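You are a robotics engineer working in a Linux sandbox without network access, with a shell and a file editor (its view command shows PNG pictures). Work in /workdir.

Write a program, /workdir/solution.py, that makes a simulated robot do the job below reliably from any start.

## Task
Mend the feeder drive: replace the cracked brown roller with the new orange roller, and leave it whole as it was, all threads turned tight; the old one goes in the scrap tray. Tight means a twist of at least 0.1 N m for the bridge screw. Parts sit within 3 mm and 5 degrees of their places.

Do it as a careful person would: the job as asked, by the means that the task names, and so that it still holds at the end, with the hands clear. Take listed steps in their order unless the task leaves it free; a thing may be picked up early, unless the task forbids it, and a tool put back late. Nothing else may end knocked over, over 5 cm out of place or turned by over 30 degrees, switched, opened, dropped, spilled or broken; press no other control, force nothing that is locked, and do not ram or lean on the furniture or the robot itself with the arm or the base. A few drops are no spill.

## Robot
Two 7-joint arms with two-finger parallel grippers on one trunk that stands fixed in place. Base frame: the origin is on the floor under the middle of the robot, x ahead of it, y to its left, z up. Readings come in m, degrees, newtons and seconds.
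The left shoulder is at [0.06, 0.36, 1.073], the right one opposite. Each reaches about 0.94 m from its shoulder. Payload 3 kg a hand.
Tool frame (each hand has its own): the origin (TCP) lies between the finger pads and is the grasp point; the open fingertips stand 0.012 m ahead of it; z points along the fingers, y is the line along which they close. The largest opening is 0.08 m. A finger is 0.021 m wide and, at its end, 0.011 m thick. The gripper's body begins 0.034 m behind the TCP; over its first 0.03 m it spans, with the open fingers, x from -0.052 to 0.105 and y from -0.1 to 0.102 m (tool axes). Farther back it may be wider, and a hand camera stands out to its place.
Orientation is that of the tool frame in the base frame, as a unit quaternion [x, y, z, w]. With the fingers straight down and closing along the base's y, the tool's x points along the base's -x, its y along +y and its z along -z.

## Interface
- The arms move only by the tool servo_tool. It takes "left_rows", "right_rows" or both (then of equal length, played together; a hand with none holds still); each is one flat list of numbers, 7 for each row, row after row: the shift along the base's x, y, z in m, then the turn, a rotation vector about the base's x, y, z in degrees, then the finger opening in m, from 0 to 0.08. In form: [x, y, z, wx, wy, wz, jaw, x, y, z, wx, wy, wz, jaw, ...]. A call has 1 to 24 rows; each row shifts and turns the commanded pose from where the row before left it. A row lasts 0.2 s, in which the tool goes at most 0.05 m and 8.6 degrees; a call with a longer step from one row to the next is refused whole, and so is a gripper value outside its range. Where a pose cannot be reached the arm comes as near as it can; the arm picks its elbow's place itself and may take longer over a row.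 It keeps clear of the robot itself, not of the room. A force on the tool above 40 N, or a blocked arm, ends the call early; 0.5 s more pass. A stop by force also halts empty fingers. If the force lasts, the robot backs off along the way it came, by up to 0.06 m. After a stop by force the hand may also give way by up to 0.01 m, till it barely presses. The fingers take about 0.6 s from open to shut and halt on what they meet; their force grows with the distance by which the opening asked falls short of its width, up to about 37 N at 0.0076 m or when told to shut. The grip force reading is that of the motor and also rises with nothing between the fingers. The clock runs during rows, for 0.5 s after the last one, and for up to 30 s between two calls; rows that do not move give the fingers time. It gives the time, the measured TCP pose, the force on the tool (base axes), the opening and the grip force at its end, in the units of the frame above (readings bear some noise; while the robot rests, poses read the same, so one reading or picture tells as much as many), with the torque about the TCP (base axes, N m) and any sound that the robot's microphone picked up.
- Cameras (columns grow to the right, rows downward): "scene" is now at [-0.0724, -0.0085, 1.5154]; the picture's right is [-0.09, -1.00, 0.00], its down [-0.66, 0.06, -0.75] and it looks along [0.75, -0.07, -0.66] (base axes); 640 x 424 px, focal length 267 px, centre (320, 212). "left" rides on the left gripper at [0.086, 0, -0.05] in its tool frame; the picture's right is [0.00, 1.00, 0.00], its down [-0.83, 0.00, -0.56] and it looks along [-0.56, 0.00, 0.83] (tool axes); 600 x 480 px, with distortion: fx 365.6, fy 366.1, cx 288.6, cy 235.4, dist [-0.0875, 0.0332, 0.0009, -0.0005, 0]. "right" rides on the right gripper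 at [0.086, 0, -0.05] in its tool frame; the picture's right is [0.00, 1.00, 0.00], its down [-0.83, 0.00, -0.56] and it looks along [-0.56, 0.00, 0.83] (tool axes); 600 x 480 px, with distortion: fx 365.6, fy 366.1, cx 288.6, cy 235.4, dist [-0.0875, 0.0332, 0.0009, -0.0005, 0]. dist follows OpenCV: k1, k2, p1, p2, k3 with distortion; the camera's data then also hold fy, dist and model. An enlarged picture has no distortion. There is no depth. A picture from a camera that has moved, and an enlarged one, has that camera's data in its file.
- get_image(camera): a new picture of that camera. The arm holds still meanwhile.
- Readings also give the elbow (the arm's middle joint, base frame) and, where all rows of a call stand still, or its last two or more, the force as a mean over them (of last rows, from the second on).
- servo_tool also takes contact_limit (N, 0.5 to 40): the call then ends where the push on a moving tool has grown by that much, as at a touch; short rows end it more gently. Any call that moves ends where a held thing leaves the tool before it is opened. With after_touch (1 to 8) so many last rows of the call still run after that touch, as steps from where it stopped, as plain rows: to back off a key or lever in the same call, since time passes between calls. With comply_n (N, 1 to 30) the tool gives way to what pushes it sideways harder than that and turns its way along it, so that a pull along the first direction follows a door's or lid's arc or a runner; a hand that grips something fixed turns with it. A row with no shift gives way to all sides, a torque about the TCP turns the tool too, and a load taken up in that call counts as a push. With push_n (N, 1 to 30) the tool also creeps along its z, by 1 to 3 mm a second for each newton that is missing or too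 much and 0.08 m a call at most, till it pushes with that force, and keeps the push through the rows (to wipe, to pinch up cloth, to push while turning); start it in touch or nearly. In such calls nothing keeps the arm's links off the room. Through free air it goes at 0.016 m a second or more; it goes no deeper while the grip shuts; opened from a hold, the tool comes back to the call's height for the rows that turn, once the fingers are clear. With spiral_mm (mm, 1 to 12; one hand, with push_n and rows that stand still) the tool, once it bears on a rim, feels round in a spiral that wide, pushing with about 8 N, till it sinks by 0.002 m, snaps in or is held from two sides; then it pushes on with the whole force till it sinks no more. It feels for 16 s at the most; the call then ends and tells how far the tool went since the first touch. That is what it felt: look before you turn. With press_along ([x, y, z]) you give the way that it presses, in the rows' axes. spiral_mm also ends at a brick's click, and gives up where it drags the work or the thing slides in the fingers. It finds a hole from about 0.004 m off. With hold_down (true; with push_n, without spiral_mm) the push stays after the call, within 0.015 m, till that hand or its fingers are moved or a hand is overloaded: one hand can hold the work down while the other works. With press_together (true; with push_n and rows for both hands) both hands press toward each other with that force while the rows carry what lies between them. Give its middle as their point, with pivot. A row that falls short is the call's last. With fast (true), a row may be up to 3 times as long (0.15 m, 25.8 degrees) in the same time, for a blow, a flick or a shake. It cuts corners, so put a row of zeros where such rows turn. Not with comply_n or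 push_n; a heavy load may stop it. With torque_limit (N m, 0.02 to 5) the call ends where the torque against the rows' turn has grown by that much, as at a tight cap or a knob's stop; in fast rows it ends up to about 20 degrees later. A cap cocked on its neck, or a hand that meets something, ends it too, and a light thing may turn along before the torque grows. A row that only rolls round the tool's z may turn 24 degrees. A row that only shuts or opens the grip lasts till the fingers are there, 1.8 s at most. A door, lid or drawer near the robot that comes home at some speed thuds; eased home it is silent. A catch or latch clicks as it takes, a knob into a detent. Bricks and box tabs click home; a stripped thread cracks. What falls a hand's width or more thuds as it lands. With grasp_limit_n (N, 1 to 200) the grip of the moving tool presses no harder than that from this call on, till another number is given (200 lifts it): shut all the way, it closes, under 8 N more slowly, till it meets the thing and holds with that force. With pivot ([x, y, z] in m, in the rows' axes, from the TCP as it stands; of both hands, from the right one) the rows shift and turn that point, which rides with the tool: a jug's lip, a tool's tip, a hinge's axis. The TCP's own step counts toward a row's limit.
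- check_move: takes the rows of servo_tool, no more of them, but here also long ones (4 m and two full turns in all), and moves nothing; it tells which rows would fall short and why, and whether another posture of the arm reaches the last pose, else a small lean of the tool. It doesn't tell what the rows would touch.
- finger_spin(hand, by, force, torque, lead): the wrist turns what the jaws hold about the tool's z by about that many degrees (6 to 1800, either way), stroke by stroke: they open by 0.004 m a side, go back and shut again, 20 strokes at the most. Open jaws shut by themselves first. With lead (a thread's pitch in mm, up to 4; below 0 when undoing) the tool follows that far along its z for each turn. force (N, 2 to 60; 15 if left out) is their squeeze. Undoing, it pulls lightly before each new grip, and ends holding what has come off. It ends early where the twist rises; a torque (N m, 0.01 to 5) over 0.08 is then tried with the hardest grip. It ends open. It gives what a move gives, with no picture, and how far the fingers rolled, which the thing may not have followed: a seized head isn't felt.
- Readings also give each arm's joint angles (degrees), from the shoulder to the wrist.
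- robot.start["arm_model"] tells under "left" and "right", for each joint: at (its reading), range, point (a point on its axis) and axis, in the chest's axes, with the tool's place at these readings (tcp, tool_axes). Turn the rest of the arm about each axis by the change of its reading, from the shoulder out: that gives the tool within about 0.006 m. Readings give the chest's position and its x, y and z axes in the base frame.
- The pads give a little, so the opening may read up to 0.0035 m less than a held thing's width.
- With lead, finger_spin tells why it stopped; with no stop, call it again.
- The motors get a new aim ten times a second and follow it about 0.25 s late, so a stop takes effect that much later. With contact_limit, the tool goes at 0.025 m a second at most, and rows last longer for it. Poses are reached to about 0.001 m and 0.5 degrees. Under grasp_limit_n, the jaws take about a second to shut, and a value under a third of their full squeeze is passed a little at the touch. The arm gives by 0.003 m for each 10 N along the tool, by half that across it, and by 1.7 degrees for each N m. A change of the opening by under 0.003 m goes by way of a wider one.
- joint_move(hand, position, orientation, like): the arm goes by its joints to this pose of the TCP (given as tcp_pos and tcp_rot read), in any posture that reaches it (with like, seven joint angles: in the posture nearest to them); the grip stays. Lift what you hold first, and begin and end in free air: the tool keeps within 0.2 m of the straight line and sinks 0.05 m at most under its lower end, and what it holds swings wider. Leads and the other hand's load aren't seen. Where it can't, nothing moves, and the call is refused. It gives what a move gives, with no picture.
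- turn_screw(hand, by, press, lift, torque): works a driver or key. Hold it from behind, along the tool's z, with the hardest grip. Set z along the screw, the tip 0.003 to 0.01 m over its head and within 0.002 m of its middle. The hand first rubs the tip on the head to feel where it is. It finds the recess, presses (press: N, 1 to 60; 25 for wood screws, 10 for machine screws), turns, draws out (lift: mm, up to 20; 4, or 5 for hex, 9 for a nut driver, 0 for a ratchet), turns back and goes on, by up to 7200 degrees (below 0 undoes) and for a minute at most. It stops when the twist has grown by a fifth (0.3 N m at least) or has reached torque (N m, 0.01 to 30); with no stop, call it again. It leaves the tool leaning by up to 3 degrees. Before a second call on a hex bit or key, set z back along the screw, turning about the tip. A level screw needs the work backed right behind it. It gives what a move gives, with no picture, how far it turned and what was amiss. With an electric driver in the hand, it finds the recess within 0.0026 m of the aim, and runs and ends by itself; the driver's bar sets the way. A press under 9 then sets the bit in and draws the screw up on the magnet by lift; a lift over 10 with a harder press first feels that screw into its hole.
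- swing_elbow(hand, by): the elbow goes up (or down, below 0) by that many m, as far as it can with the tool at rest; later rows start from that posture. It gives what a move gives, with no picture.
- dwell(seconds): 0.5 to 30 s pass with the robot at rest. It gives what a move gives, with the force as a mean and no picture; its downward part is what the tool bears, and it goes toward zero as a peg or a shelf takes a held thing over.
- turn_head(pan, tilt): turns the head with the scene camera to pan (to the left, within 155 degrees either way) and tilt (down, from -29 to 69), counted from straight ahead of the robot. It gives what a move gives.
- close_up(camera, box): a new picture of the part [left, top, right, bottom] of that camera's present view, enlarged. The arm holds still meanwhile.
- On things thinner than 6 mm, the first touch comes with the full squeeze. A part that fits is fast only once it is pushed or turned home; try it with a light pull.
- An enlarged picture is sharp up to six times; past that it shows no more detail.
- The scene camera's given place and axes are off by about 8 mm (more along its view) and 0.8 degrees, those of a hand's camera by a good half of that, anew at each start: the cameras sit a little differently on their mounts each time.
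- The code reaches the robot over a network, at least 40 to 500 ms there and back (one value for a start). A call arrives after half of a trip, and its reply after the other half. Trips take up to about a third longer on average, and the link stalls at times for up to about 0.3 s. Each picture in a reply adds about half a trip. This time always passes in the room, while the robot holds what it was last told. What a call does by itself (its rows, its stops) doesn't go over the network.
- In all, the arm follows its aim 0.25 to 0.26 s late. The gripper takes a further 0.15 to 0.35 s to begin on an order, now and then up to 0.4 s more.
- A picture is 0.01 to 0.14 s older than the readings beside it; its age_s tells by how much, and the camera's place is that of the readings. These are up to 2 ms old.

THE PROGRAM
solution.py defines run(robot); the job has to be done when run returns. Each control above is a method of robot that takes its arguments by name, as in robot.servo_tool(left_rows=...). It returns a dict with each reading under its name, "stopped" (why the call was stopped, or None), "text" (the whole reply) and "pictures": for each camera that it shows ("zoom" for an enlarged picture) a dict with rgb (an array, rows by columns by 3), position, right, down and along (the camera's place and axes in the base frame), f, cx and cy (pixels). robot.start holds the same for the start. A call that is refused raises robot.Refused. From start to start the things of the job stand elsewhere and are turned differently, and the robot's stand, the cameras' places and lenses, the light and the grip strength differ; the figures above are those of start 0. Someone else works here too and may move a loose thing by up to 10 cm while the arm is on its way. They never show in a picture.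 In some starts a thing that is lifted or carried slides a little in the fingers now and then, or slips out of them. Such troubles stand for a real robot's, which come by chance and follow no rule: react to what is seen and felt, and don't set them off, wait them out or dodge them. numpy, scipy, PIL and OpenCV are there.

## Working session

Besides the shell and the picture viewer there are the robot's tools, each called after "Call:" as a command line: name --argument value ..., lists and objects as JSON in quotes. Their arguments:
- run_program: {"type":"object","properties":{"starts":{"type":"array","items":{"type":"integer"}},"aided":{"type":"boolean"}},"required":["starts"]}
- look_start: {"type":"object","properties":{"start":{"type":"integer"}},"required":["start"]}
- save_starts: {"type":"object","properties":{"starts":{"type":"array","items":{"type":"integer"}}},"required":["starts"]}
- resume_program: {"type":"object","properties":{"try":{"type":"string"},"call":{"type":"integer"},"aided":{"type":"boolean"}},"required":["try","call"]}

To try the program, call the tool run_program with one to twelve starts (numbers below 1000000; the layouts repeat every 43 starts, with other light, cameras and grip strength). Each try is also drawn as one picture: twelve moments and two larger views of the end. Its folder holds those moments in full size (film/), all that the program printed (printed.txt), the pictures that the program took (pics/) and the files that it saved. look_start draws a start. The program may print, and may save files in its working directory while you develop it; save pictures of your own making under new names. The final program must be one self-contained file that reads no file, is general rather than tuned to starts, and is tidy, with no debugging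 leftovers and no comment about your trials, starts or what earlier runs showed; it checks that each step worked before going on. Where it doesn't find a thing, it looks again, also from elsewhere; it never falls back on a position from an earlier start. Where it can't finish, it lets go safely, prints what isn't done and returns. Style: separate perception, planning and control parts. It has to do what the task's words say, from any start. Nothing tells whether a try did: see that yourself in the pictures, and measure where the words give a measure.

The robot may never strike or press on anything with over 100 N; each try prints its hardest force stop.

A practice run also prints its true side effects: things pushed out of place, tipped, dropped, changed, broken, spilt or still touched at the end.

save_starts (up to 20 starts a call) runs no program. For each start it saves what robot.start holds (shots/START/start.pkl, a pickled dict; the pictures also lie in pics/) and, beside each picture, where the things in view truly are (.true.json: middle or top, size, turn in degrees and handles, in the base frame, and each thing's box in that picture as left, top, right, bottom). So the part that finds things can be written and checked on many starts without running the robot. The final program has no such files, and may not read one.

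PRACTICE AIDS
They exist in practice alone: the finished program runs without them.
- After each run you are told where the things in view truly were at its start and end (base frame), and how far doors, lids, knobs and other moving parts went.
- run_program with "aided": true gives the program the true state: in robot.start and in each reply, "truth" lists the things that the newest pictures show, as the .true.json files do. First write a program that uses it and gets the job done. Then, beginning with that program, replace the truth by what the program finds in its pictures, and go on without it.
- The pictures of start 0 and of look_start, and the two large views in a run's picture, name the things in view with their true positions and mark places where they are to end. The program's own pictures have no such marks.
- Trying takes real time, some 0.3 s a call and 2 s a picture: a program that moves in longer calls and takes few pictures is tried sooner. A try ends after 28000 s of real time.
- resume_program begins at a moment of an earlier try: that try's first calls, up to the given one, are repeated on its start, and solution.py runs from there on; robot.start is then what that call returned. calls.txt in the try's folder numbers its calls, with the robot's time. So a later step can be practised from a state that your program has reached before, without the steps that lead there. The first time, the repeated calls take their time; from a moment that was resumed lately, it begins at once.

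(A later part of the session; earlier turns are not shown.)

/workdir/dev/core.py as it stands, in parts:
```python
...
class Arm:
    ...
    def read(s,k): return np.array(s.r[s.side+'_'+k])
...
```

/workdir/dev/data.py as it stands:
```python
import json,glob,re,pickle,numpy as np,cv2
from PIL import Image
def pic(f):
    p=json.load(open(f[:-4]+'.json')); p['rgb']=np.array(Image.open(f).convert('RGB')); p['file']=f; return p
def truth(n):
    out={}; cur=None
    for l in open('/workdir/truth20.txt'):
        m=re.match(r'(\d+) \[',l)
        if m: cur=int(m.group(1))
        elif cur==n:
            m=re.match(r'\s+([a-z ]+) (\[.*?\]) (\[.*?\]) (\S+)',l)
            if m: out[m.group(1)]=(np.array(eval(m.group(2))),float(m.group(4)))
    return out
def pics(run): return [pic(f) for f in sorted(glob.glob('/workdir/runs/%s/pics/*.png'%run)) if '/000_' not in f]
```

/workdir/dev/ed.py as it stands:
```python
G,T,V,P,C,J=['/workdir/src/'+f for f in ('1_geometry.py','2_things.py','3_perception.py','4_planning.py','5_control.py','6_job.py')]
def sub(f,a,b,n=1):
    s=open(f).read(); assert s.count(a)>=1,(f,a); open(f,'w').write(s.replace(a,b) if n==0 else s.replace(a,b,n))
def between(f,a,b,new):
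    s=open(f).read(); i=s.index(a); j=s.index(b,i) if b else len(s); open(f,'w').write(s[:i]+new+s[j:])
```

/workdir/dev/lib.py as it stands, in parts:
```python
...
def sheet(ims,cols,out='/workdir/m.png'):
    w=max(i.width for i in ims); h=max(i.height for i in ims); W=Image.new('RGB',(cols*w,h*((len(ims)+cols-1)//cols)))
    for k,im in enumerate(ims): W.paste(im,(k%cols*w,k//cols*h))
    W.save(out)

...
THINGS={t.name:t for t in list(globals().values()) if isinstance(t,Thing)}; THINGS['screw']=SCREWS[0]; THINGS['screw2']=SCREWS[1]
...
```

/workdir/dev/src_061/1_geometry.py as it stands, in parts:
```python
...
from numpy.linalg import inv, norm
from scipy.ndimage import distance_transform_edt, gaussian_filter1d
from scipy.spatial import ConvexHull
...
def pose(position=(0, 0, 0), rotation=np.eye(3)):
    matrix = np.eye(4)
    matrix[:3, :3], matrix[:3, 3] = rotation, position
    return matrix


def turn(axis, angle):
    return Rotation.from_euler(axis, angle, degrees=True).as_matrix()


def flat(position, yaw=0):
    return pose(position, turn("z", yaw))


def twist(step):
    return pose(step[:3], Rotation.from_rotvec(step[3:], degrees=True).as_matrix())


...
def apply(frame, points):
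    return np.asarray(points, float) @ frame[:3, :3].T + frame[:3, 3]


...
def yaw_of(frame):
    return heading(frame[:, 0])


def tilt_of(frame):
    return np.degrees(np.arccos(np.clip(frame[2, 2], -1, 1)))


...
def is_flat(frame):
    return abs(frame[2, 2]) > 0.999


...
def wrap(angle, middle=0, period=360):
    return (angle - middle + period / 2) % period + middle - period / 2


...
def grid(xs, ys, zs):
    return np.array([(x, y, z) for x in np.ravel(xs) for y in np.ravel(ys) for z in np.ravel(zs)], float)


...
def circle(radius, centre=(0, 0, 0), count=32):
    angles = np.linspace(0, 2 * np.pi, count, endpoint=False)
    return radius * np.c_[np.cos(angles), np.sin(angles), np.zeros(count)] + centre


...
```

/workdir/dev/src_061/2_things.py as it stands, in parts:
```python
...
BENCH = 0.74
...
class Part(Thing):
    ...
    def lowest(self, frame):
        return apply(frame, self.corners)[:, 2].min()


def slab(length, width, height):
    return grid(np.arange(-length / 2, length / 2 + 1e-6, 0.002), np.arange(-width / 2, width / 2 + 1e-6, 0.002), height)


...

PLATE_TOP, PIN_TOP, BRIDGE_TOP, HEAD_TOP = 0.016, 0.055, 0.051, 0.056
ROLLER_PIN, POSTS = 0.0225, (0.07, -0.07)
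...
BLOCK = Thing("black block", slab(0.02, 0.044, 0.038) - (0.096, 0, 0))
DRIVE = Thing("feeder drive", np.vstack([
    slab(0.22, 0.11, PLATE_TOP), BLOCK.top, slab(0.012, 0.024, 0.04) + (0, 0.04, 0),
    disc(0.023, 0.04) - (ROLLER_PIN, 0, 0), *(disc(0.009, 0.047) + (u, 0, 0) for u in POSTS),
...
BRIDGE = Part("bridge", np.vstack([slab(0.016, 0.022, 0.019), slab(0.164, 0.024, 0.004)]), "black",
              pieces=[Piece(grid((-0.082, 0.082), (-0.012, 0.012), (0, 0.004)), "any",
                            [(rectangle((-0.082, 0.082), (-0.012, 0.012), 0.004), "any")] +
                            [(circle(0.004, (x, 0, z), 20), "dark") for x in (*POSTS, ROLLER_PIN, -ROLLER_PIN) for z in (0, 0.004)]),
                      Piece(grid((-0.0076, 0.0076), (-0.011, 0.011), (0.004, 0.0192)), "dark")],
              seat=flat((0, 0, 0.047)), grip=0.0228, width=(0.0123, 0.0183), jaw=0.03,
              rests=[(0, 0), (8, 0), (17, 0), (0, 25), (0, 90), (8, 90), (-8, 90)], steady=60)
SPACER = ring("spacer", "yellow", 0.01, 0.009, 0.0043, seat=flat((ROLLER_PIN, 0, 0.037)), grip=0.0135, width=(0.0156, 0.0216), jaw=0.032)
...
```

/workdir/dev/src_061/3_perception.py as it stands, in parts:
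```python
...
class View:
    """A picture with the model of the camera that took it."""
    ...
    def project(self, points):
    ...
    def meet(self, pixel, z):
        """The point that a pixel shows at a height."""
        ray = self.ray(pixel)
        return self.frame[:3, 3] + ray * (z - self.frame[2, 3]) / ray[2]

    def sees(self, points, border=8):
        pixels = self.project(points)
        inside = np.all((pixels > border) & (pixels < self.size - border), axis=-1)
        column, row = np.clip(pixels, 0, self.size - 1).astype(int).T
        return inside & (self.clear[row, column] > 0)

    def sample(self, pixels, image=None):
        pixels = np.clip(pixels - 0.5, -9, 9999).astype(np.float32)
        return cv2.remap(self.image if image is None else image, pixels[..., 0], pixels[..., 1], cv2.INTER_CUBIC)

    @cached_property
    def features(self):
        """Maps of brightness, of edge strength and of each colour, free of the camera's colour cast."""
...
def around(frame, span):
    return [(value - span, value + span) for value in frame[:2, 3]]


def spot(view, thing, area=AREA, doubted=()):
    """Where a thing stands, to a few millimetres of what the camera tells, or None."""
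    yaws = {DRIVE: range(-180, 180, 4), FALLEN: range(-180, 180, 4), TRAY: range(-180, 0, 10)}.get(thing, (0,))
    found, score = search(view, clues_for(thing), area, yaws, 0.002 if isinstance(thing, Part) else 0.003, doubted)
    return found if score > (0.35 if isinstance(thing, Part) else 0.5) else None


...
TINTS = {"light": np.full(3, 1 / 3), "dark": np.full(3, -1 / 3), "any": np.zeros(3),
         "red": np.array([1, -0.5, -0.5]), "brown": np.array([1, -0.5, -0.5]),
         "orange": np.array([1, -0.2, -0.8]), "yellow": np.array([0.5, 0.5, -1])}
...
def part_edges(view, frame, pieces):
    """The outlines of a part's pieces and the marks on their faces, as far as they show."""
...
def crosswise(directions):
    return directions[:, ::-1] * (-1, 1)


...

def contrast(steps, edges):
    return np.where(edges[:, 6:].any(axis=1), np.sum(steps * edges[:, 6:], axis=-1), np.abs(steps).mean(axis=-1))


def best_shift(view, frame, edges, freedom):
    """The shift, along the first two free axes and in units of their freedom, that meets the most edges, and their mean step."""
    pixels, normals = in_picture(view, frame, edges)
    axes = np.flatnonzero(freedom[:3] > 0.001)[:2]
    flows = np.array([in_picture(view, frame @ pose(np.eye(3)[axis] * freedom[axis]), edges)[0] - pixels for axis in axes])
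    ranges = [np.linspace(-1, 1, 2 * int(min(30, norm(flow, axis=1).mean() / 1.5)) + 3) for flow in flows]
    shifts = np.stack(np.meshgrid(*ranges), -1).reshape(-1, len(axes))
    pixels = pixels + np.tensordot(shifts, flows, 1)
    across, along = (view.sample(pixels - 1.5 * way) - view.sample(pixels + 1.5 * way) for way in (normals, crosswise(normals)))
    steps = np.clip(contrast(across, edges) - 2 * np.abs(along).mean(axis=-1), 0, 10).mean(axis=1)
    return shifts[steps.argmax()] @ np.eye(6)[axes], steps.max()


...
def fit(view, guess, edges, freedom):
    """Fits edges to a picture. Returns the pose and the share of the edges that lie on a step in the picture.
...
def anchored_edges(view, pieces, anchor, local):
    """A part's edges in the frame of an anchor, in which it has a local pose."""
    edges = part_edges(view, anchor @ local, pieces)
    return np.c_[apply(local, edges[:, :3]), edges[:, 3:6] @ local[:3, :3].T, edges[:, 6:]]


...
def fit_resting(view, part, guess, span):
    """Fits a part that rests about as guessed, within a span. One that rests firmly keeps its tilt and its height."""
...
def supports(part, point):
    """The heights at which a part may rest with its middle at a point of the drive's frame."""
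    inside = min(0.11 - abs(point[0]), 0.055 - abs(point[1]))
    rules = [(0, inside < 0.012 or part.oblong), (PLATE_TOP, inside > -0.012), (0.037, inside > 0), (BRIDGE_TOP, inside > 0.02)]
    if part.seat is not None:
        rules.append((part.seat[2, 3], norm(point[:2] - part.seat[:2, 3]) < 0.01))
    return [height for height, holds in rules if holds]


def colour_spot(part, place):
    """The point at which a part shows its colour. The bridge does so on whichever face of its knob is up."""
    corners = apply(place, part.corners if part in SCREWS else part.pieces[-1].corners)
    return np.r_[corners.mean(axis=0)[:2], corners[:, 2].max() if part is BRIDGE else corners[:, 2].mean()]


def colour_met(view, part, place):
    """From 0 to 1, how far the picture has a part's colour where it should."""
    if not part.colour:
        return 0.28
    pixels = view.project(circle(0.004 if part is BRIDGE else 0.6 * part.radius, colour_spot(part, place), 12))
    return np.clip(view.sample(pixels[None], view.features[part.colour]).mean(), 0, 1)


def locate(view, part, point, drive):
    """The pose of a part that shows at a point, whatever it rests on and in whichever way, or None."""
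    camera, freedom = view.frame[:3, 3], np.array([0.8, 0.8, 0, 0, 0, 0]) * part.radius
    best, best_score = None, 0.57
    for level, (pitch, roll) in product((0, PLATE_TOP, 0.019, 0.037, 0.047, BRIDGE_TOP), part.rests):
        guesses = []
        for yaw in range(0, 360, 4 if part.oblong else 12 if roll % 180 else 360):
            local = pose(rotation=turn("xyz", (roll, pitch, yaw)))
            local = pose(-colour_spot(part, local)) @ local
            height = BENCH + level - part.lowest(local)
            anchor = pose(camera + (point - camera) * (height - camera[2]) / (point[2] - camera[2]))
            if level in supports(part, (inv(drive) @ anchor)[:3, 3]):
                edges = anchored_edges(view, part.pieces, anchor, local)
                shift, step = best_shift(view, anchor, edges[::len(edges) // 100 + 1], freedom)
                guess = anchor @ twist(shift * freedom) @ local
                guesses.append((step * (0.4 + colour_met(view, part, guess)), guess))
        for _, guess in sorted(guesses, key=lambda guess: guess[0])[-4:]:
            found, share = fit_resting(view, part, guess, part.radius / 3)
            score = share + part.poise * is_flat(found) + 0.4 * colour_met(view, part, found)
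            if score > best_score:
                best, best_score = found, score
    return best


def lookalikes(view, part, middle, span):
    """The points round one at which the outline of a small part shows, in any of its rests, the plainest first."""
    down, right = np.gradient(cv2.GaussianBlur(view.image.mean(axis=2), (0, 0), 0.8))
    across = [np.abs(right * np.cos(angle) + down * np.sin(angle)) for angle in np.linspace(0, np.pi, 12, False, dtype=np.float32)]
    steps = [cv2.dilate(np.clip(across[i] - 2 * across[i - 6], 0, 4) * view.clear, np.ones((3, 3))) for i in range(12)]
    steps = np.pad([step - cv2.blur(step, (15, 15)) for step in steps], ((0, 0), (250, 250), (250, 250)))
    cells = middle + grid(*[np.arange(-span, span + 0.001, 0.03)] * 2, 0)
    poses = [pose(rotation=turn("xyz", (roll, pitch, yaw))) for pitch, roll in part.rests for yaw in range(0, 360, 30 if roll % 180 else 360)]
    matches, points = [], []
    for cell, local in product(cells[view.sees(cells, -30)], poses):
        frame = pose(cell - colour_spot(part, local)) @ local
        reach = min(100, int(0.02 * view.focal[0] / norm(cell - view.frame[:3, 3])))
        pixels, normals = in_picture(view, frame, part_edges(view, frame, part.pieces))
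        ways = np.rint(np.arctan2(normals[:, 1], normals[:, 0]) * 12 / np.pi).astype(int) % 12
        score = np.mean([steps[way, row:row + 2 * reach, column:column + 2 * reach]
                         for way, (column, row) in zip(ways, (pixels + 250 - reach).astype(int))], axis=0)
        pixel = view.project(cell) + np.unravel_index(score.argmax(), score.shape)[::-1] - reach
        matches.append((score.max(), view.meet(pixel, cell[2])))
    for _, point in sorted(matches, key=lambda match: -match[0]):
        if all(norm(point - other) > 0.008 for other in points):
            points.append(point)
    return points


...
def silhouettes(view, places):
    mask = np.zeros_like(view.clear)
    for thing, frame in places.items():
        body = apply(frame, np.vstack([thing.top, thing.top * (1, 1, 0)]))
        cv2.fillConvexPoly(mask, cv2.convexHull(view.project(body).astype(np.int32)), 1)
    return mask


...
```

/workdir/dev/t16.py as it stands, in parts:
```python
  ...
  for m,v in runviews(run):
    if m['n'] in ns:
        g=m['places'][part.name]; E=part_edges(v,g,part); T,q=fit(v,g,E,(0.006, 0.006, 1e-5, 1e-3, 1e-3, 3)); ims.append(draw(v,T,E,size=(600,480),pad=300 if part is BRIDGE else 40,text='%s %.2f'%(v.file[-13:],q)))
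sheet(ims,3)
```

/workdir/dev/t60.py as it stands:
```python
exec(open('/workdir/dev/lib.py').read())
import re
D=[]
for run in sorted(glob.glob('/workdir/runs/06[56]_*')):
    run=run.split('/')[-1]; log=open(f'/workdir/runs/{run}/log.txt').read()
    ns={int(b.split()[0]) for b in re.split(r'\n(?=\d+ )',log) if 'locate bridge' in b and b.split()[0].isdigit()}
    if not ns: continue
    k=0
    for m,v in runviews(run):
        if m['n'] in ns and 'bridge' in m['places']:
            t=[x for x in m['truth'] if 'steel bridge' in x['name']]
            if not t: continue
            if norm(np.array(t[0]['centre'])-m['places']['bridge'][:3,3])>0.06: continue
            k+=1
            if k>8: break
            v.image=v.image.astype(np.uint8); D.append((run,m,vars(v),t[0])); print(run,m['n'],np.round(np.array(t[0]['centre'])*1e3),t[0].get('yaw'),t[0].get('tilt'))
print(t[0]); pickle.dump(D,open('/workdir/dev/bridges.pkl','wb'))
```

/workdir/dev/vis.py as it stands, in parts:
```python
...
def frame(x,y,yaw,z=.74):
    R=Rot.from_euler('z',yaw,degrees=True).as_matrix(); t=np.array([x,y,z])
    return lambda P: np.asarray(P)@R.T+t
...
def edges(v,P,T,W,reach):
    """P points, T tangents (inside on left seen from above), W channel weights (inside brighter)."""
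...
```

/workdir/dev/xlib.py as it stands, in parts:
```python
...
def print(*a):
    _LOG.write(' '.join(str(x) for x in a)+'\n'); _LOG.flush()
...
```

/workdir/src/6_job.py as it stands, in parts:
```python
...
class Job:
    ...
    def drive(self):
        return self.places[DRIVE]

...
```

```bash
cd /workdir; ls -la dev/*.pkl; grep -l drops.pkl dev/*.py; cat > dev/t61.py <<'EOF'
exec(open('/workdir/dev/lib.py').read())
import time
D=pickle.load(open('/workdir/dev/bridges.pkl','rb'))
def mk(d):
    v=View.__new__(View); v.__dict__.update(d); v.image=v.image.astype(np.float32); v.clear=v.clear.copy(); return v
def prep(m,d):
    v=mk(d); place=m['places']['bridge']; drive=m['places']['feeder drive']
    others={THINGS[k]:p for k,p in m['places'].items() if k not in('feeder drive','bridge','scrap tray')}
    others.update({THINGS[k]:drive@THINGS[k].seat for k in m['stack']}); others[BLOCK]=drive
    v.clear[cv2.dilate(silhouettes(v,others),np.ones((9,9),np.uint8))>0]=0
    f=spot(v,BRIDGE,around(place,0.05))
    return v,(colour_spot(BRIDGE,place) if f is None else apply(f,(0,0,.75*BRIDGE.height))),drive
def mid(T): c=apply(T,BRIDGE.corners); return apply(T,(0,0,.0098))
if __name__=='__main__':
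    import cProfile,pstats
    run,m,d,t=D[3]; v,p,drive=prep(m,d); print(t)
    cProfile.run('T=locate(v,BRIDGE,p,drive)','/tmp/prof'); pstats.Stats('/tmp/prof').sort_stats('cumtime').print_stats(12); print(mid(T),yaw_of(T),tilt_of(T))
    ims=[]; last=None
    for run,m,d,t in D:
        if (run,t['centre'])!=last and t['centre'][2]>.76:
            im=Image.fromarray(d['image']).resize((400,320)); ImageDraw.Draw(im).text((3,3),f"{run} {m['n']} {t['yaw']}/{t['tilt']}",fill=(255,255,0)); ims.append(im)
        last=(run,t['centre'])
    sheet(ims,4)
EOF
python3 dev/t61.py | grep -v '^$' | cut -c1-150
```

```text
-rw-r--r-- 1 agent agent 45058355 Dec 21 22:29 dev/bridges.pkl
-rw-r--r-- 1 agent agent    62640 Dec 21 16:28 dev/drops.pkl
-rw-r--r-- 1 agent agent 15571464 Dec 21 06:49 dev/fingers.pkl
-rw-r--r-- 1 agent agent   292088 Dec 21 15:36 dev/screws.pkl
dev/t50.py
dev/t51.py
{'name': 'steel bridge', 'centre': [0.729, -0.071, 0.777], 'size': [0.164, 0.024, 0.021], 'yaw': -106.0, 'tilt': 8, 'foot_top_z': [0.755, 0.799]}
Mon Dec 21 22:31:41 2026    /tmp/prof
         5757614 function calls in 127.656 seconds
   Ordered by: cumulative time
   List reduced from 229 to 12 due to restriction <12>
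   ncalls  tottime  percall  cumtime  percall filename:lineno(function)
        1    0.000    0.000  127.656  127.656 {built-in method builtins.exec}
        1    0.000    0.000  127.656  127.656 <string>:1(<module>)
        1    0.474    0.474  127.656  127.656 /workdir/src/3_perception.py:357(locate)
     1960    3.325    0.002  111.950    0.057 /workdir/src/3_perception.py:240(best_shift)
     5880    7.110    0.001   73.386    0.012 /workdir/src/3_perception.py:248(<genexpr>)
    12120    4.758    0.000   67.296    0.006 /workdir/src/3_perception.py:51(sample)
    12120   52.440    0.004   52.440    0.004 {remap}
   131166   24.058    0.000   24.058    0.000 {method 'reduce' of 'numpy.ufunc' objects}
     2760    6.197    0.002   22.758    0.008 /workdir/src/3_perception.py:236(contrast)
    35780    0.086    0.000   17.462    0.000 {method 'mean' of 'numpy.ndarray' objects}
       80    0.002    0.000    9.994    0.125 /workdir/src/3_perception.py:323(fit_resting)
[ 0.735  -0.0942  0.7867] -93.5662586948156 2.473424638912733
```

View /workdir/m.png

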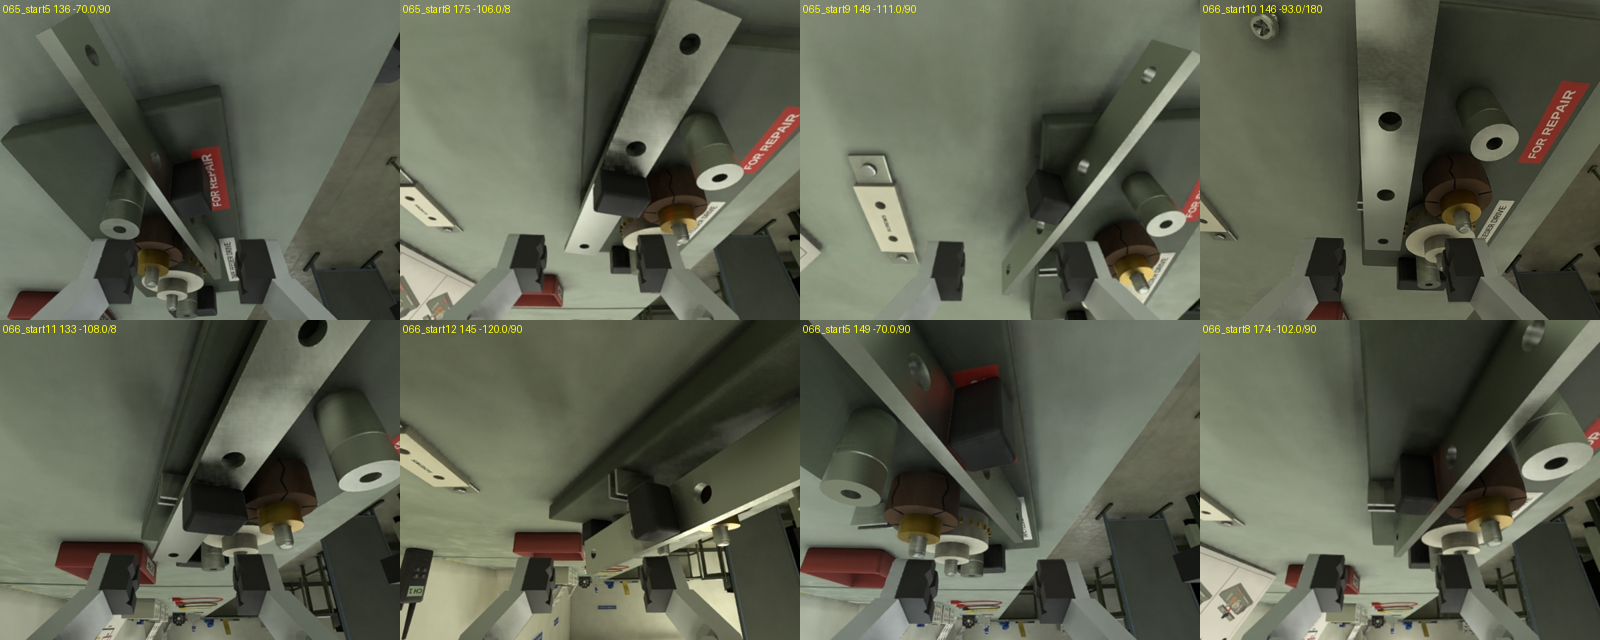

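```bash
cd /workdir; cp -r src dev/src_066; cat > /tmp/p.py <<'EOF'
exec(open('/workdir/dev/ed.py').read())
sub(V, '''    def sample(self, pixels, image=None):
        pixels = np.clip(pixels - 0.5, -9, 9999).astype(np.float32)
        return cv2.remap(self.image if image is None else image, pixels[..., 0], pixels[..., 1], cv2.INTER_CUBIC)
''', '''    def sample(self, pixels, image=None, blend=cv2.INTER_CUBIC):
        pixels = np.clip(pixels - 0.5, -9, 9999).astype(np.float32, copy=False)
        return cv2.remap(self.image if image is None else image, pixels, None, blend)
''')
sub(V, '''def contrast(steps, edges):
    return np.where(edges[:, 6:].any(axis=1), np.sum(steps * edges[:, 6:], axis=-1), np.abs(steps).mean(axis=-1))
''', '''def strength(steps):
    return np.abs(steps) @ TINTS["light"].astype(np.float32)


def contrast(steps, edges):
    tints = edges[:, 6:].astype(np.float32)
    return np.where(tints.any(axis=1), sum(steps[..., i] * tints[:, i] for i in range(3)), strength(steps))
''')
sub(V, '''    pixels = pixels + np.tensordot(shifts, flows, 1)
    across, along = (view.sample(pixels - 1.5 * way) - view.sample(pixels + 1.5 * way) for way in (normals, crosswise(normals)))
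    steps = np.clip(contrast(across, edges) - 2 * np.abs(along).mean(axis=-1), 0, 10).mean(axis=1)
''', '''    pixels = np.float32(pixels + np.tensordot(shifts, flows, 1))
    across, along = (view.sample(pixels - way, blend=cv2.INTER_LINEAR) - view.sample(pixels + way, blend=cv2.INTER_LINEAR)
                     for way in np.float32([normals, crosswise(normals)]) * 1.5)
    steps = np.clip(contrast(across, edges) - 2 * strength(along), 0, 10).mean(axis=1)
''')
sub(V, '''def locate(view, part, point, drive):''', '''def bearings(view, point):
    """The yaws in which long straight edges pass a point, the plainest first."""
    yaws, scores, strip = np.arange(0, 180), [], grid(np.linspace(-0.075, 0.075, 40), np.arange(-0.025, 0.025, 0.0005), 0)
    for yaw in yaws:
        points = apply(flat(point, yaw), strip)
        colours = view.sample(view.project(points).reshape(40, -1, 2), blend=cv2.INTER_LINEAR)
        steps = np.minimum(strength(colours[:, 2:] - colours[:, :-2]), 12) * view.sees(points).reshape(40, -1)[:, 1:-1]
        profile = steps.mean(axis=0)
        scores.append(np.sort(profile)[-6:].mean() - np.median(profile))
    scores = np.array(scores)
    peaks = yaws[scores == maximum_filter1d(scores, 7, mode="wrap")]
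    return sorted(peaks, key=lambda yaw: -scores[yaw])[:3]


def lengthwise(view, part, point, tilt, bearings):
    """The yaws at which a tilted oblong part would show along one of some bearings."""
    yaws, axis = np.arange(0, 360.5, 0.5), tilt[:, np.argmax(np.ptp(part.corners, axis=0))]
    axes = Rotation.from_euler("z", yaws[:, None], degrees=True).apply(axis)
    planes = [np.cross(point - view.frame[:3, 3], turn("z", bearing)[:, 0]) for bearing in bearings]
    return yaws[np.nonzero(np.diff(np.sign(planes @ axes.T)))[1]]


def locate(view, part, point, drive):''')
sub(V, '''    best, best_score = None, 0.57
    for level, (pitch, roll) in product((0, PLATE_TOP, 0.019, 0.037, 0.047, BRIDGE_TOP), part.rests):
        guesses = []
        for yaw in range(0, 360, 4 if part.oblong else 12 if roll % 180 else 360):
''', '''    best, best_score, lines = None, 0.57, bearings(view, point) if part.oblong else None
    for level, (pitch, roll) in product((0, PLATE_TOP, 0.019, GUIDE_TOP, 0.037, 0.047, BRIDGE_TOP), part.rests):
        guesses, tilt = [], turn("xy", (roll, pitch))
        for yaw in lengthwise(view, part, point, tilt, lines) if part.oblong else range(0, 360, 12 if roll % 180 else 360):
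''')
sub(V, "[-4:]:", "[-2 if part.oblong else -4:]:")
sub(V, '''    rules = [(0, inside < 0.012 or part.oblong), (PLATE_TOP, inside > -0.012), (0.037, inside > 0), (BRIDGE_TOP, inside > 0.02)]
''', '''    rules = [(0, inside < 0.012 or part.oblong), (PLATE_TOP, inside > -0.012), (0.037, inside > 0), (BRIDGE_TOP, inside > 0.02),
             (GUIDE_TOP, part.oblong and inside > -0.012 and point[1] > 0)]
''')
sub(G, "import distance_transform_edt, gaussian_filter1d", "import distance_transform_edt, gaussian_filter1d, maximum_filter1d")
sub(T, "PLATE_TOP, PIN_TOP, BRIDGE_TOP, HEAD_TOP = 0.016, 0.055, 0.051, 0.056", "PLATE_TOP, GUIDE_TOP, PIN_TOP, BRIDGE_TOP, HEAD_TOP = 0.016, 0.03, 0.055, 0.051, 0.056")
sub(T, "slab(0.012, 0.024, 0.04) + (0, 0.04, 0)", "slab(0.012, 0.024, GUIDE_TOP) + (0, 0.04, 0)")
sub(T, "(8, 90), (-8, 90)]", "(8, 90), (-8, 90), (0, 180), (11, 180)]")
EOF
python3 /tmp/p.py
python3 - <<'EOF'
s=open('/workdir/dev/t60.py').read()
s=s.replace("if 'locate bridge' in b and","if ('locate bridge' in b or ('find.leads' in b and 'search black' in b)) and").replace("if m['n'] in ns and 'bridge' in m['places']:","if m['n'] in ns:\n            m['far']='leads' in m['who']")
s=s.replace("            if norm(np","            if m['far']: m['places']['bridge']=flat((*t[0]['centre'][:2],BENCH))\n            if m['far'] and not v.sees(np.array([t[0]['centre']]))[0]: continue\n            if norm(np").replace("k>8","k>7")
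open('/workdir/dev/t60.py','w').write(s)
EOF
python3 dev/t60.py | wc -l
cat > dev/t62.py <<'EOF'
__name__='x'
exec(open('/workdir/dev/t61.py').read())
import multiprocessing as mp
def one(i):
    run,m,d,t=D[i]; v,p,drive=prep(m,d); t0=time.process_time(); T=locate(v,BRIDGE,p,drive); dt=time.process_time()-t0
    ok=T is not None and norm(mid(T)-t['centre'])<.006 and abs(wrap(yaw_of(T)-t['yaw'],0,180))<4 and abs(tilt_of(T)-t['tilt'])<15
    c=np.array(t['centre']); off=norm(v.meet(v.project(p),c[2]+.005)[:2]-c[:2])
    return ok,f"{run[2:]} {m['n']} {'far' if m['far'] else '   '} {t['yaw']:.0f}/{t['tilt']} off{off*1e3:.0f} b{[int(round(wrap(b-t['yaw'],0,180))) for b in bearings(v,p)]} {dt:.0f}s "+('ok' if ok else 'None' if T is None else f"{np.round((mid(T)-c)*1e3)} {wrap(yaw_of(T)-t['yaw'],0,180):.0f}/{tilt_of(T):.0f}")
import os
def work(k):
    cv2.setNumThreads(1); return [(i,*one(i)) for i in range(k,len(D),2)]
if os.fork()==0:
    pickle.dump(work(1),open('/tmp/w1.pkl','wb')); os._exit(0)
R=work(0); os.wait(); R=sorted(R+pickle.load(open('/tmp/w1.pkl','rb')))
for i,ok,s in R:
    if not ok or len(sys.argv)>1: print(i,s)
print(sum(r[1] for r in R),len(R))
EOF
export OMP_NUM_THREADS=1 OPENBLAS_NUM_THREADS=1; time timeout 550 python3 dev/t62.py all
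```

```text
48
0 5_start2 152 far -78/0 off4 b[0, 79, -11] 4s ok
1 5_start2 154     -78/0 off2 b[0, 84, 22] 2s ok
2 5_start2 326 far 162/0 off4 b[0, 21, -13] 1s ok
3 5_start2 328     162/0 off2 b[0, 14, -75] 2s ok
4 5_start5 134 far -70/90 off10 b[0, -8, -33] 3s ok
5 5_start5 136     -70/90 off8 b[0, -15, -11] 8s ok
6 5_start8 173 far -106/8 off2 b[-3, 13, -81] 7s [  1.   3. -14.] -1/62
7 5_start8 175     -106/8 off2 b[3, 14, 20] 12s [ 1. -6.  3.] 3/0
8 5_start8 177     -106/8 off4 b[-3, 13, 62] 10s [ -3.   5. -10.] 0/164
9 5_start9 147 far -111/90 off7 b[0, 20, -68] 6s ok
10 5_start9 149     -111/90 off6 b[0, 29, 15] 8s ok
11 5_start9 345     -111/0 off4 b[0, -90, 13] 3s ok
12 5_start9 358 far -111/0 off4 b[0, -13, -17] 1s ok
13 5_start9 360     -111/0 off4 b[1, -13, -9] 2s ok
14 6_start10 144 far -93/180 off15 b[0, 76, -35] 6s None
15 6_start10 146     -93/180 off5 b[0, 78, 87] 11s [ 0. 11. -2.] -0/180
16 6_start10 165     -93/180 off6 b[0, 30, -15] 7s [ 0.  1. 15.] 0/1
17 6_start10 167     -93/180 off4 b[0, 9, 68] 7s ok
18 6_start10 170     -93/180 off17 b[0, 67, 76] 15s [-13.   2. -10.] 1/109
19 6_start10 173     -93/180 off15 b[0, 29, 61] 9s [  5. -10.  21.] -0/91
20 6_start10 175     -93/180 off21 b[0, 11, 28] 11s [-2. -3. 16.] 0/95
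21 6_start11 131 far -108/8 off2 b[-2, 86, 75] 7s ok
22 6_start11 133     -108/8 off36 b[3, 17, -5] 14s [  4. -22. -14.] 1/96
23 6_start11 135     -108/8 off5 b[-7, -88, -1] 15s None
24 6_start11 138     -108/8 off7 b[5, -24, 60] 8s [ -1.   2. -19.] -0/169
25 6_start11 140 far -108/8 off2 b[2, -18, 76] 5s ok
26 6_start11 142     -108/8 off4 b[2, 79, 84] 11s [ 0. -9.  9.] 2/174
27 6_start11 144     -108/8 off4 b[-7, 87, 5] 14s None
28 6_start12 143 far -120/90 off7 b[-4, 3, 15] 7s ok
29 6_start12 145     -120/90 off64 b[3, 38, 45] 4s None
30 6_start12 147     -120/90 off65 b[3, 36, 45] 4s None
31 6_start12 149     -120/90 off32 b[3, 16, 26] 9s None
32 6_start12 151     -120/90 off4 b[4, -32, 52] 9s [ 8. -3.  6.] 3/178
33 6_start12 153 far -120/90 off3 b[3, 73, -21] 5s [ -1. -11.  17.] 7/108
34 6_start12 155     -120/90 off3 b[5, -87, 81] 13s [ 7. -4.  6.] 2/172
35 6_start13 132 far -74/0 off2 b[0, 80, -86] 8s ok
36 6_start5 147 far -70/90 off35 b[0, -9, -16] 4s [-14.  43. -19.] -9/73
37 6_start5 149     -70/90 off9 b[0, -8, 19] 15s [ -4.  35. -20.] -0/180
38 6_start5 162     -130/0 off8 b[0, 14, 9] 3s ok
39 6_start5 175 far -130/0 off5 b[0, 15, 89] 2s ok
40 6_start5 177     -130/0 off3 b[0, -13, 15] 3s ok
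41 6_start8 172 far -102/90 off8 b[0, 9, -89] 8s [ 7.  0. -7.] 3/76
42 6_start8 174     -102/90 off12 b[12, 23, -12] 21s None
43 6_start8 176     -102/90 off12 b[0, 9, -89] 13s ok
44 6_start8 178     -102/90 off5 b[0, 9, 87] 12s ok
45 6_start8 180     -102/90 off4 b[0, 9, 73] 16s ok
46 6_start8 198     -102/90 off5 b[0, 9, 84] 15s ok
23 47
real	3m28.467s
user	6m36.367s
sys	0m2.610s
```

```bash
cd /workdir; cat > /tmp/p.py <<'EOF'
exec(open('/workdir/dev/ed.py').read())
between(V, 'def colour_met(view, part, place):', 'def bearings(', '''def colour_met(view, part, place):
    """From 0 to 1, how far the picture has a part's colour where it should."""
    if not part.colour or (part is BRIDGE and place[2, 2] < -0.9):
        return 0.28
    pixels = view.project(circle(0.004 if part is BRIDGE else 0.6 * part.radius, colour_spot(part, place), 12))
    return np.clip(view.sample(pixels[None], view.features[part.colour]).mean(), 0, 1)


''')
between(V, 'def locate(view, part, point, drive):', 'def lookalikes(', '''def postures(view, part, point, drive):
    """The ways in which a part that shows at a point may rest, the likeliest first."""
    camera, freedom = view.frame[:3, 3], np.array([0.8, 0.8, 0, 0, 0, 0]) * part.radius
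    lines, likely = bearings(view, point) if part.oblong else None, []
    for level, (pitch, roll) in product((0, PLATE_TOP, 0.019, GUIDE_TOP, 0.037, 0.047, BRIDGE_TOP), part.rests):
        guesses, tilt = [], turn("xy", (roll, pitch))
        for yaw in lengthwise(view, part, point, tilt, lines) if part.oblong else range(0, 360, 12 if roll % 180 else 360):
            local = pose(rotation=turn("z", yaw) @ tilt)
            local = pose(-colour_spot(part, local)) @ local
            anchor = pose(view.meet(view.project(point), BENCH + level - part.lowest(local)))
            if level in supports(part, (inv(drive) @ anchor)[:3, 3]):
                edges = anchored_edges(view, part.pieces, anchor, local)
                shift, step = best_shift(view, anchor, edges[::len(edges) // 100 + 1], freedom)
                guess = anchor @ twist(shift * freedom) @ local
                guesses.append((step * (0.4 + colour_met(view, part, guess)), guess))
        likely += sorted(guesses, key=lambda guess: -guess[0])[:2 if part.oblong else 4]
    return [guess for _, guess in sorted(likely, key=lambda guess: -guess[0])]


def locate(view, part, point, drive, witness=None):
    """The pose of a part that shows at a point, or None. A second view, from elsewhere, may bear witness to it."""
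    best, best_score = None, 0.57
    for guess in postures(view, part, point, drive)[:40]:
        found, share = fit_resting(view, part, guess, part.radius / 3)
        if witness is not None and share > 0.25 and witness.sees(found[None, :3, 3])[0]:
            share = (share + fit(witness, found, part_edges(witness, found, part.pieces), (0.0015,) * 3 + (1,) * 3)[1]) / 2
        score = share + part.poise * is_flat(found) + 0.4 * colour_met(view, part, found)
        if score > best_score:
            best, best_score = found, score
    return best


''')
sub(V, '''    camera, freedom = view.frame[:3, 3], np.array([0.8, 0.8, 0, 0, 0, 0]) * part.radius
    lines''', '''    freedom = np.array([0.8, 0.8, 0, 0, 0, 0]) * part.radius
    lines''')
sub(V, "key=lambda yaw: -scores[yaw])[:3]", "key=lambda yaw: -scores[yaw])[:2]")
EOF
python3 /tmp/p.py
cat > dev/t63.py <<'EOF'
__name__='x'
exec(open('/workdir/dev/t61.py').read())
import os
def one(i):
    run,m,d,t=D[i]; v,p,drive=prep(m,d); t0=time.process_time()
    W=[(not m2['far'],-norm(d2['frame'][:3,3]-d['frame'][:3,3]),k) for k,(r2,m2,d2,t2) in enumerate(D) if k!=i and r2==run and t2['centre']==t['centre']]
    w=prep(*D[min(W)[2]][1:3])[0] if W else None
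    rows=[]
    for g in postures(v,BRIDGE,p,drive):
        T,q=fit_resting(v,BRIDGE,g,.004)
        q2=fit(w,T,part_edges(w,T,BRIDGE.pieces),(.0015,)*3+(1,)*3)[1] if w is not None and q>.2 else q
        err=norm(mid(T)-t['centre']); ok=err<.006 and abs(wrap(yaw_of(T)-t['yaw'],0,180))<4 and abs(tilt_of(T)-t['tilt'])<15
        rows.append((ok,err,q,q2,colour_met(v,BRIDGE,T),colour_met(w,BRIDGE,T) if w else 0,is_flat(T),tilt_of(T),T))
    return rows
def work(k):
    cv2.setNumThreads(1); return [(i,one(i)) for i in range(k,len(D),2) if D[i][3]['centre'][2]>.755]
if os.fork()==0:
    pickle.dump(work(1),open('/tmp/w1.pkl','wb')); os._exit(0)
R=work(0); os.wait(); R=sorted(R+pickle.load(open('/tmp/w1.pkl','rb')),key=lambda r:r[0]); pickle.dump(R,open('/tmp/R.pkl','wb'))
for i,rows in R:
    run,m,d,t=D[i]; f=lambda k:'#%d e%.0f q%.2f/%.2f c%.2f/%.2f t%.0f'%(k,rows[k][1]*1e3,*rows[k][2:6],rows[k][7])
    sc=[(r[2]+r[3])/2+.08*r[6]+.4*r[4] for r in rows]; b=int(np.argmax(sc)); oks=[k for k,r in enumerate(rows) if r[0]]
    print(i,'far' if m['far'] else '   ',t['tilt'],len(rows),'OK' if rows[b][0] else '--',f(b),'' if rows[b][0] or not oks else '| '+f(max(oks,key=lambda k:sc[k])))
EOF
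export OMP_NUM_THREADS=1 OPENBLAS_NUM_THREADS=1; time timeout 570 python3 dev/t63.py
```

```text
4 far 90 46 OK #0 e1 q0.52/0.43 c0.51/0.64 t90 
5     90 48 OK #0 e2 q0.44/0.54 c0.60/0.58 t91 
6 far 8 90 OK #38 e1 q0.65/0.51 c0.44/0.42 t8 
7     8 70 -- #8 e7 q0.40/0.64 c0.45/0.36 t0 | #2 e2 q0.47/0.63 c0.41/0.44 t8
8     8 90 -- #10 e29 q0.59/0.65 c0.28/0.28 t172 | #21 e1 q0.57/0.63 c0.28/0.44 t8
9 far 90 88 OK #0 e2 q0.75/0.45 c0.46/0.55 t80 
10     90 54 OK #0 e1 q0.49/0.78 c0.53/0.50 t90 
14 far 180 90 -- #14 e26 q0.28/0.67 c0.28/0.28 t180 
15     180 72 -- #1 e12 q0.70/0.65 c0.28/0.28 t180 
16     180 72 OK #2 e1 q0.71/0.70 c0.28/0.28 t173 
17     180 54 OK #2 e4 q0.62/0.74 c0.28/0.28 t180 
18     180 82 -- #8 e24 q0.36/0.45 c0.28/0.28 t180 
19     180 62 OK #55 e4 q0.54/0.74 c0.28/0.28 t180 
20     180 70 -- #43 e16 q0.46/0.57 c0.09/0.01 t1 
21 far 8 90 OK #10 e3 q0.67/0.61 c0.57/0.45 t20 
22     8 54 -- #8 e14 q0.44/0.32 c0.28/0.28 t180 
23     8 88 OK #2 e4 q0.35/0.73 c0.37/0.44 t19 
24     8 62 -- #20 e19 q0.59/0.68 c0.28/0.28 t169 | #55 e1 q0.56/0.60 c0.00/0.56 t9
25 far 8 72 OK #19 e1 q0.84/0.60 c0.45/0.55 t9 
26     8 72 OK #47 e1 q0.66/0.66 c0.49/0.44 t9 
27     8 90 OK #25 e2 q0.41/0.73 c0.31/0.45 t9 
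28 far 90 90 OK #3 e4 q0.70/0.35 c0.42/0.40 t81 
29     90 18 -- #0 e40 q0.10/0.10 c0.28/0.28 t180 
30     90 18 -- #0 e42 q0.13/0.13 c0.28/0.28 t180 
31     90 46 -- #31 e28 q0.50/0.30 c0.28/0.28 t160 
32     90 72 OK #9 e1 q0.38/0.75 c0.36/0.36 t90 
33 far 90 72 -- #38 e21 q0.67/0.28 c0.26/0.45 t81 
34     90 72 OK #18 e0 q0.22/0.77 c0.35/0.31 t90 
35 far 0 94 OK #29 e2 q0.65/0.65 c0.53/0.00 t0 
36 far 90 46 -- #28 e49 q0.82/0.27 c0.17/0.13 t73 
37     90 48 OK #0 e1 q0.46/0.52 c0.50/0.50 t90 
41 far 90 90 OK #3 e4 q0.76/0.15 c0.30/0.18 t75 
42     90 70 -- #30 e26 q0.32/0.13 c0.25/0.04 t0 
43     90 72 OK #1 e1 q0.54/0.66 c0.29/0.37 t90 
44     90 90 -- #11 e9 q0.49/0.78 c0.27/0.36 t85 | #0 e1 q0.52/0.63 c0.31/0.37 t93
45     90 90 OK #0 e2 q0.49/0.49 c0.29/0.35 t93 
46     90 90 -- #7 e13 q0.43/0.79 c0.23/0.25 t82 | #0 e1 q0.53/0.65 c0.25/0.37 t93
real	3m1.807s
user	5m40.296s
sys	0m3.409s
```

```bash
cd /workdir; wc -l src/*; cat dev/b.sh; cat dev/debug.py; ls; nproc
```

```text
  103 src/1_geometry.py
  130 src/2_things.py
  544 src/3_perception.py
  284 src/4_planning.py
  217 src/5_control.py
  613 src/6_job.py
 1891 total
#!/bin/bash
cd /workdir; cat src/[1-6]_*.py > solution.py; [ "$1" = final ] || cat dev/debug.py $1 >> solution.py; python3 -m py_compile solution.py && wc -l solution.py


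# ---- development only
import pickle, sys, traceback
np.set_printoptions(precision=4, suppress=True, linewidth=170)
_LOG = open('log.txt', 'w')
_print = print
def log(*a):
    _LOG.write(' '.join(str(x) for x in a) + '\n'); _LOG.flush()
def print(*a):
    log('!!!', *a); _print(*a)
def _who():
    return '.'.join([f.name for f in traceback.extract_stack()[:-2] if (f.name in vars(Job) and f.name not in ('run','attempt')) or f.name in ('travel','feel','grip','roll','move')][-3:])
_state = {'n': 0, 'truth': {}, 'job': None}
def _truth(r):
    for t in r.get('truth') or []:
        if 'centre' in t: _state['truth'].setdefault(t['name'], []); 
    return '; '.join('%s %s %s/%s' % (t['name'].split()[-1][:6] + t['name'][0], np.round(np.array(t['centre']) * 1e3).astype(int).tolist(), t.get('yaw'), t.get('tilt')) for t in r.get('truth') or [] if 'centre' in t and not any(k in t['name'] for k in ('leaflet', 'sprocket', 'radio')))
class _Spy:
    def __init__(s, robot): s._r = robot; s.start = robot.start; s.Refused = robot.Refused
    def __getattr__(s, name):
        def call(**k):
            r = getattr(s._r, name)(**k); _state['n'] += 1
            side = 'left' if 'left_rows' in k or k.get('camera') == 'left' else 'right'
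            extra = [l for l in r['text'].split('\n') if not l.startswith(('left_', 'right_', 'chest', 'head', 't:', 'left joints', 'right joints', 'truth', 'stops so far', 'picture'))]
            if name == 'servo_tool':
                M = pose(r[side + '_tcp_pos'], Rotation.from_quat(r[side + '_tcp_rot']).as_matrix())
                log(_state['n'], side[0], _who(), 't%.0f' % r['t'], np.round(M[:3, 3] * 1e3, 1), 'y%.0f/%.1f' % (hand_yaw(side, M), lean_of(M)), 'F', r[side + '_wrist_force'], 'Mz', r[side + '_moment'][2], 'g', r[side + '_finger_gap'], 'j%.0f,%.0f,%.0f' % tuple(r[side + '_joint angles'][:3]), ' | '.join(extra).replace("; the commanded pose now lies on the row's line, as far along as the tool got", '').replace('the force on the tool changed by as much as was asked', 'touch'))
                if 'push_n' in k or 'torque_limit' in k: log('      T:', _truth(r))
            else:
                log(_state['n'], name, k.get('camera'), _who()); log('      T:', _truth(r))
                j = _state['job']
                if j and k.get('camera') in ('left', 'right'):
                    h = getattr(j, side); _state.setdefault('meta', {})[_state['n']] = dict(aim=h.aim.copy(), mount=h.mount.copy(), gap=h.gap, measured=h.measured, who=_who(), held=h.held, load=h.load and h.load.name, places={t.name + ('2' if t is SCREWS[1] else ''): f for t, f in j.places.items()}, stack=[p.name for p in j.stack], truth=r.get('truth'))
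                    pickle.dump(_state['meta'], open('meta.pkl', 'wb'))
            return r
        return call
_fit, _search = fit, search
def fit(view, guess, edges, freedom):
    T, q = _fit(view, guess, edges, freedom)
    if not _quiet and sys._getframe(1).f_code.co_name not in ('fit_pads', '<listcomp>') and sys._getframe(2).f_code.co_name != 'fit_pads': log('      fit', sys._getframe(2 if sys._getframe(1).f_code.co_name == 'best_fit' else 1).f_code.co_name, np.round(T[:3, 3] * 1e3, 1), 'y%.1f/%.1f q%.2f' % (yaw_of(T), tilt_of(T), q), 'd', np.round((inv(guess) @ T)[:3, 3] * 1e3, 1))
    return T, q
_register = Hand.register
def register(self, picture):
    _register(self, picture); log('      mount', self.side, np.round(self.mount[:3, 3] * 1e3, 1), np.round(Rotation.from_matrix(self.mount[:3, :3]).as_euler('xyz', degrees=True), 2))
Hand.register = register
_locate = locate
def locate(view, part, *a):
    global _quiet
    _quiet = True; T = _locate(view, part, *a); _quiet = False
    log('      locate', part.name, None if T is None else (np.round(apply(T, (0, 0, part.height / 2)) * 1e3, 1), 'y%.0f/%.0f q%.2f' % (yaw_of(T), tilt_of(T), _fit(view, T, part_edges(view, T, part.pieces), (.002, .002, 1e-5, 1e-5, 1e-5, 1e-5))[1]))); return T
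_quiet = False
def search(view, clues, *a, **k):
    T, q = _search(view, clues, *a, **k); log('      search', clues[0][0], np.round(T[:3, 3] * 1e3), 'y%.0f q%.2f' % (yaw_of(T), q)); return T, q
_THINGS = {t.name: t for t in globals().values() if isinstance(t, Thing)}
class _P(pickle.Pickler):
    def persistent_id(s, o): return o.name if isinstance(o, Thing) else '#robot' if isinstance(o, _Spy) else None
class _U(pickle.Unpickler):
    def persistent_load(s, k): return _state['robot'] if k == '#robot' else _THINGS[k]
    def find_class(s, m, n): return globals()[n] if n in ('Job', 'Hand', 'Layout', 'View') else super().find_class(m, n)
_attempt = Job.attempt
def attempt(self, name, step):
    log('=====', _state['n'], name); return _attempt(self, name, step)
Job.attempt = attempt
def run(robot):
    _state['robot'] = robot = _Spy(robot); _state['job'] = job = Job(robot); job.run()
_free = Layout.free_spot
def free_spot(self, *a, **k):
    np.save('clutter.npy', self.clutter); return _free(self, *a, **k)
Layout.free_spot = free_spot
__pycache__
dev
m.png
m1.png
m2.png
mont.py
o.txt
pics
reach.py
runs
shots
solution.py
src
start0
truth20.txt
2
```

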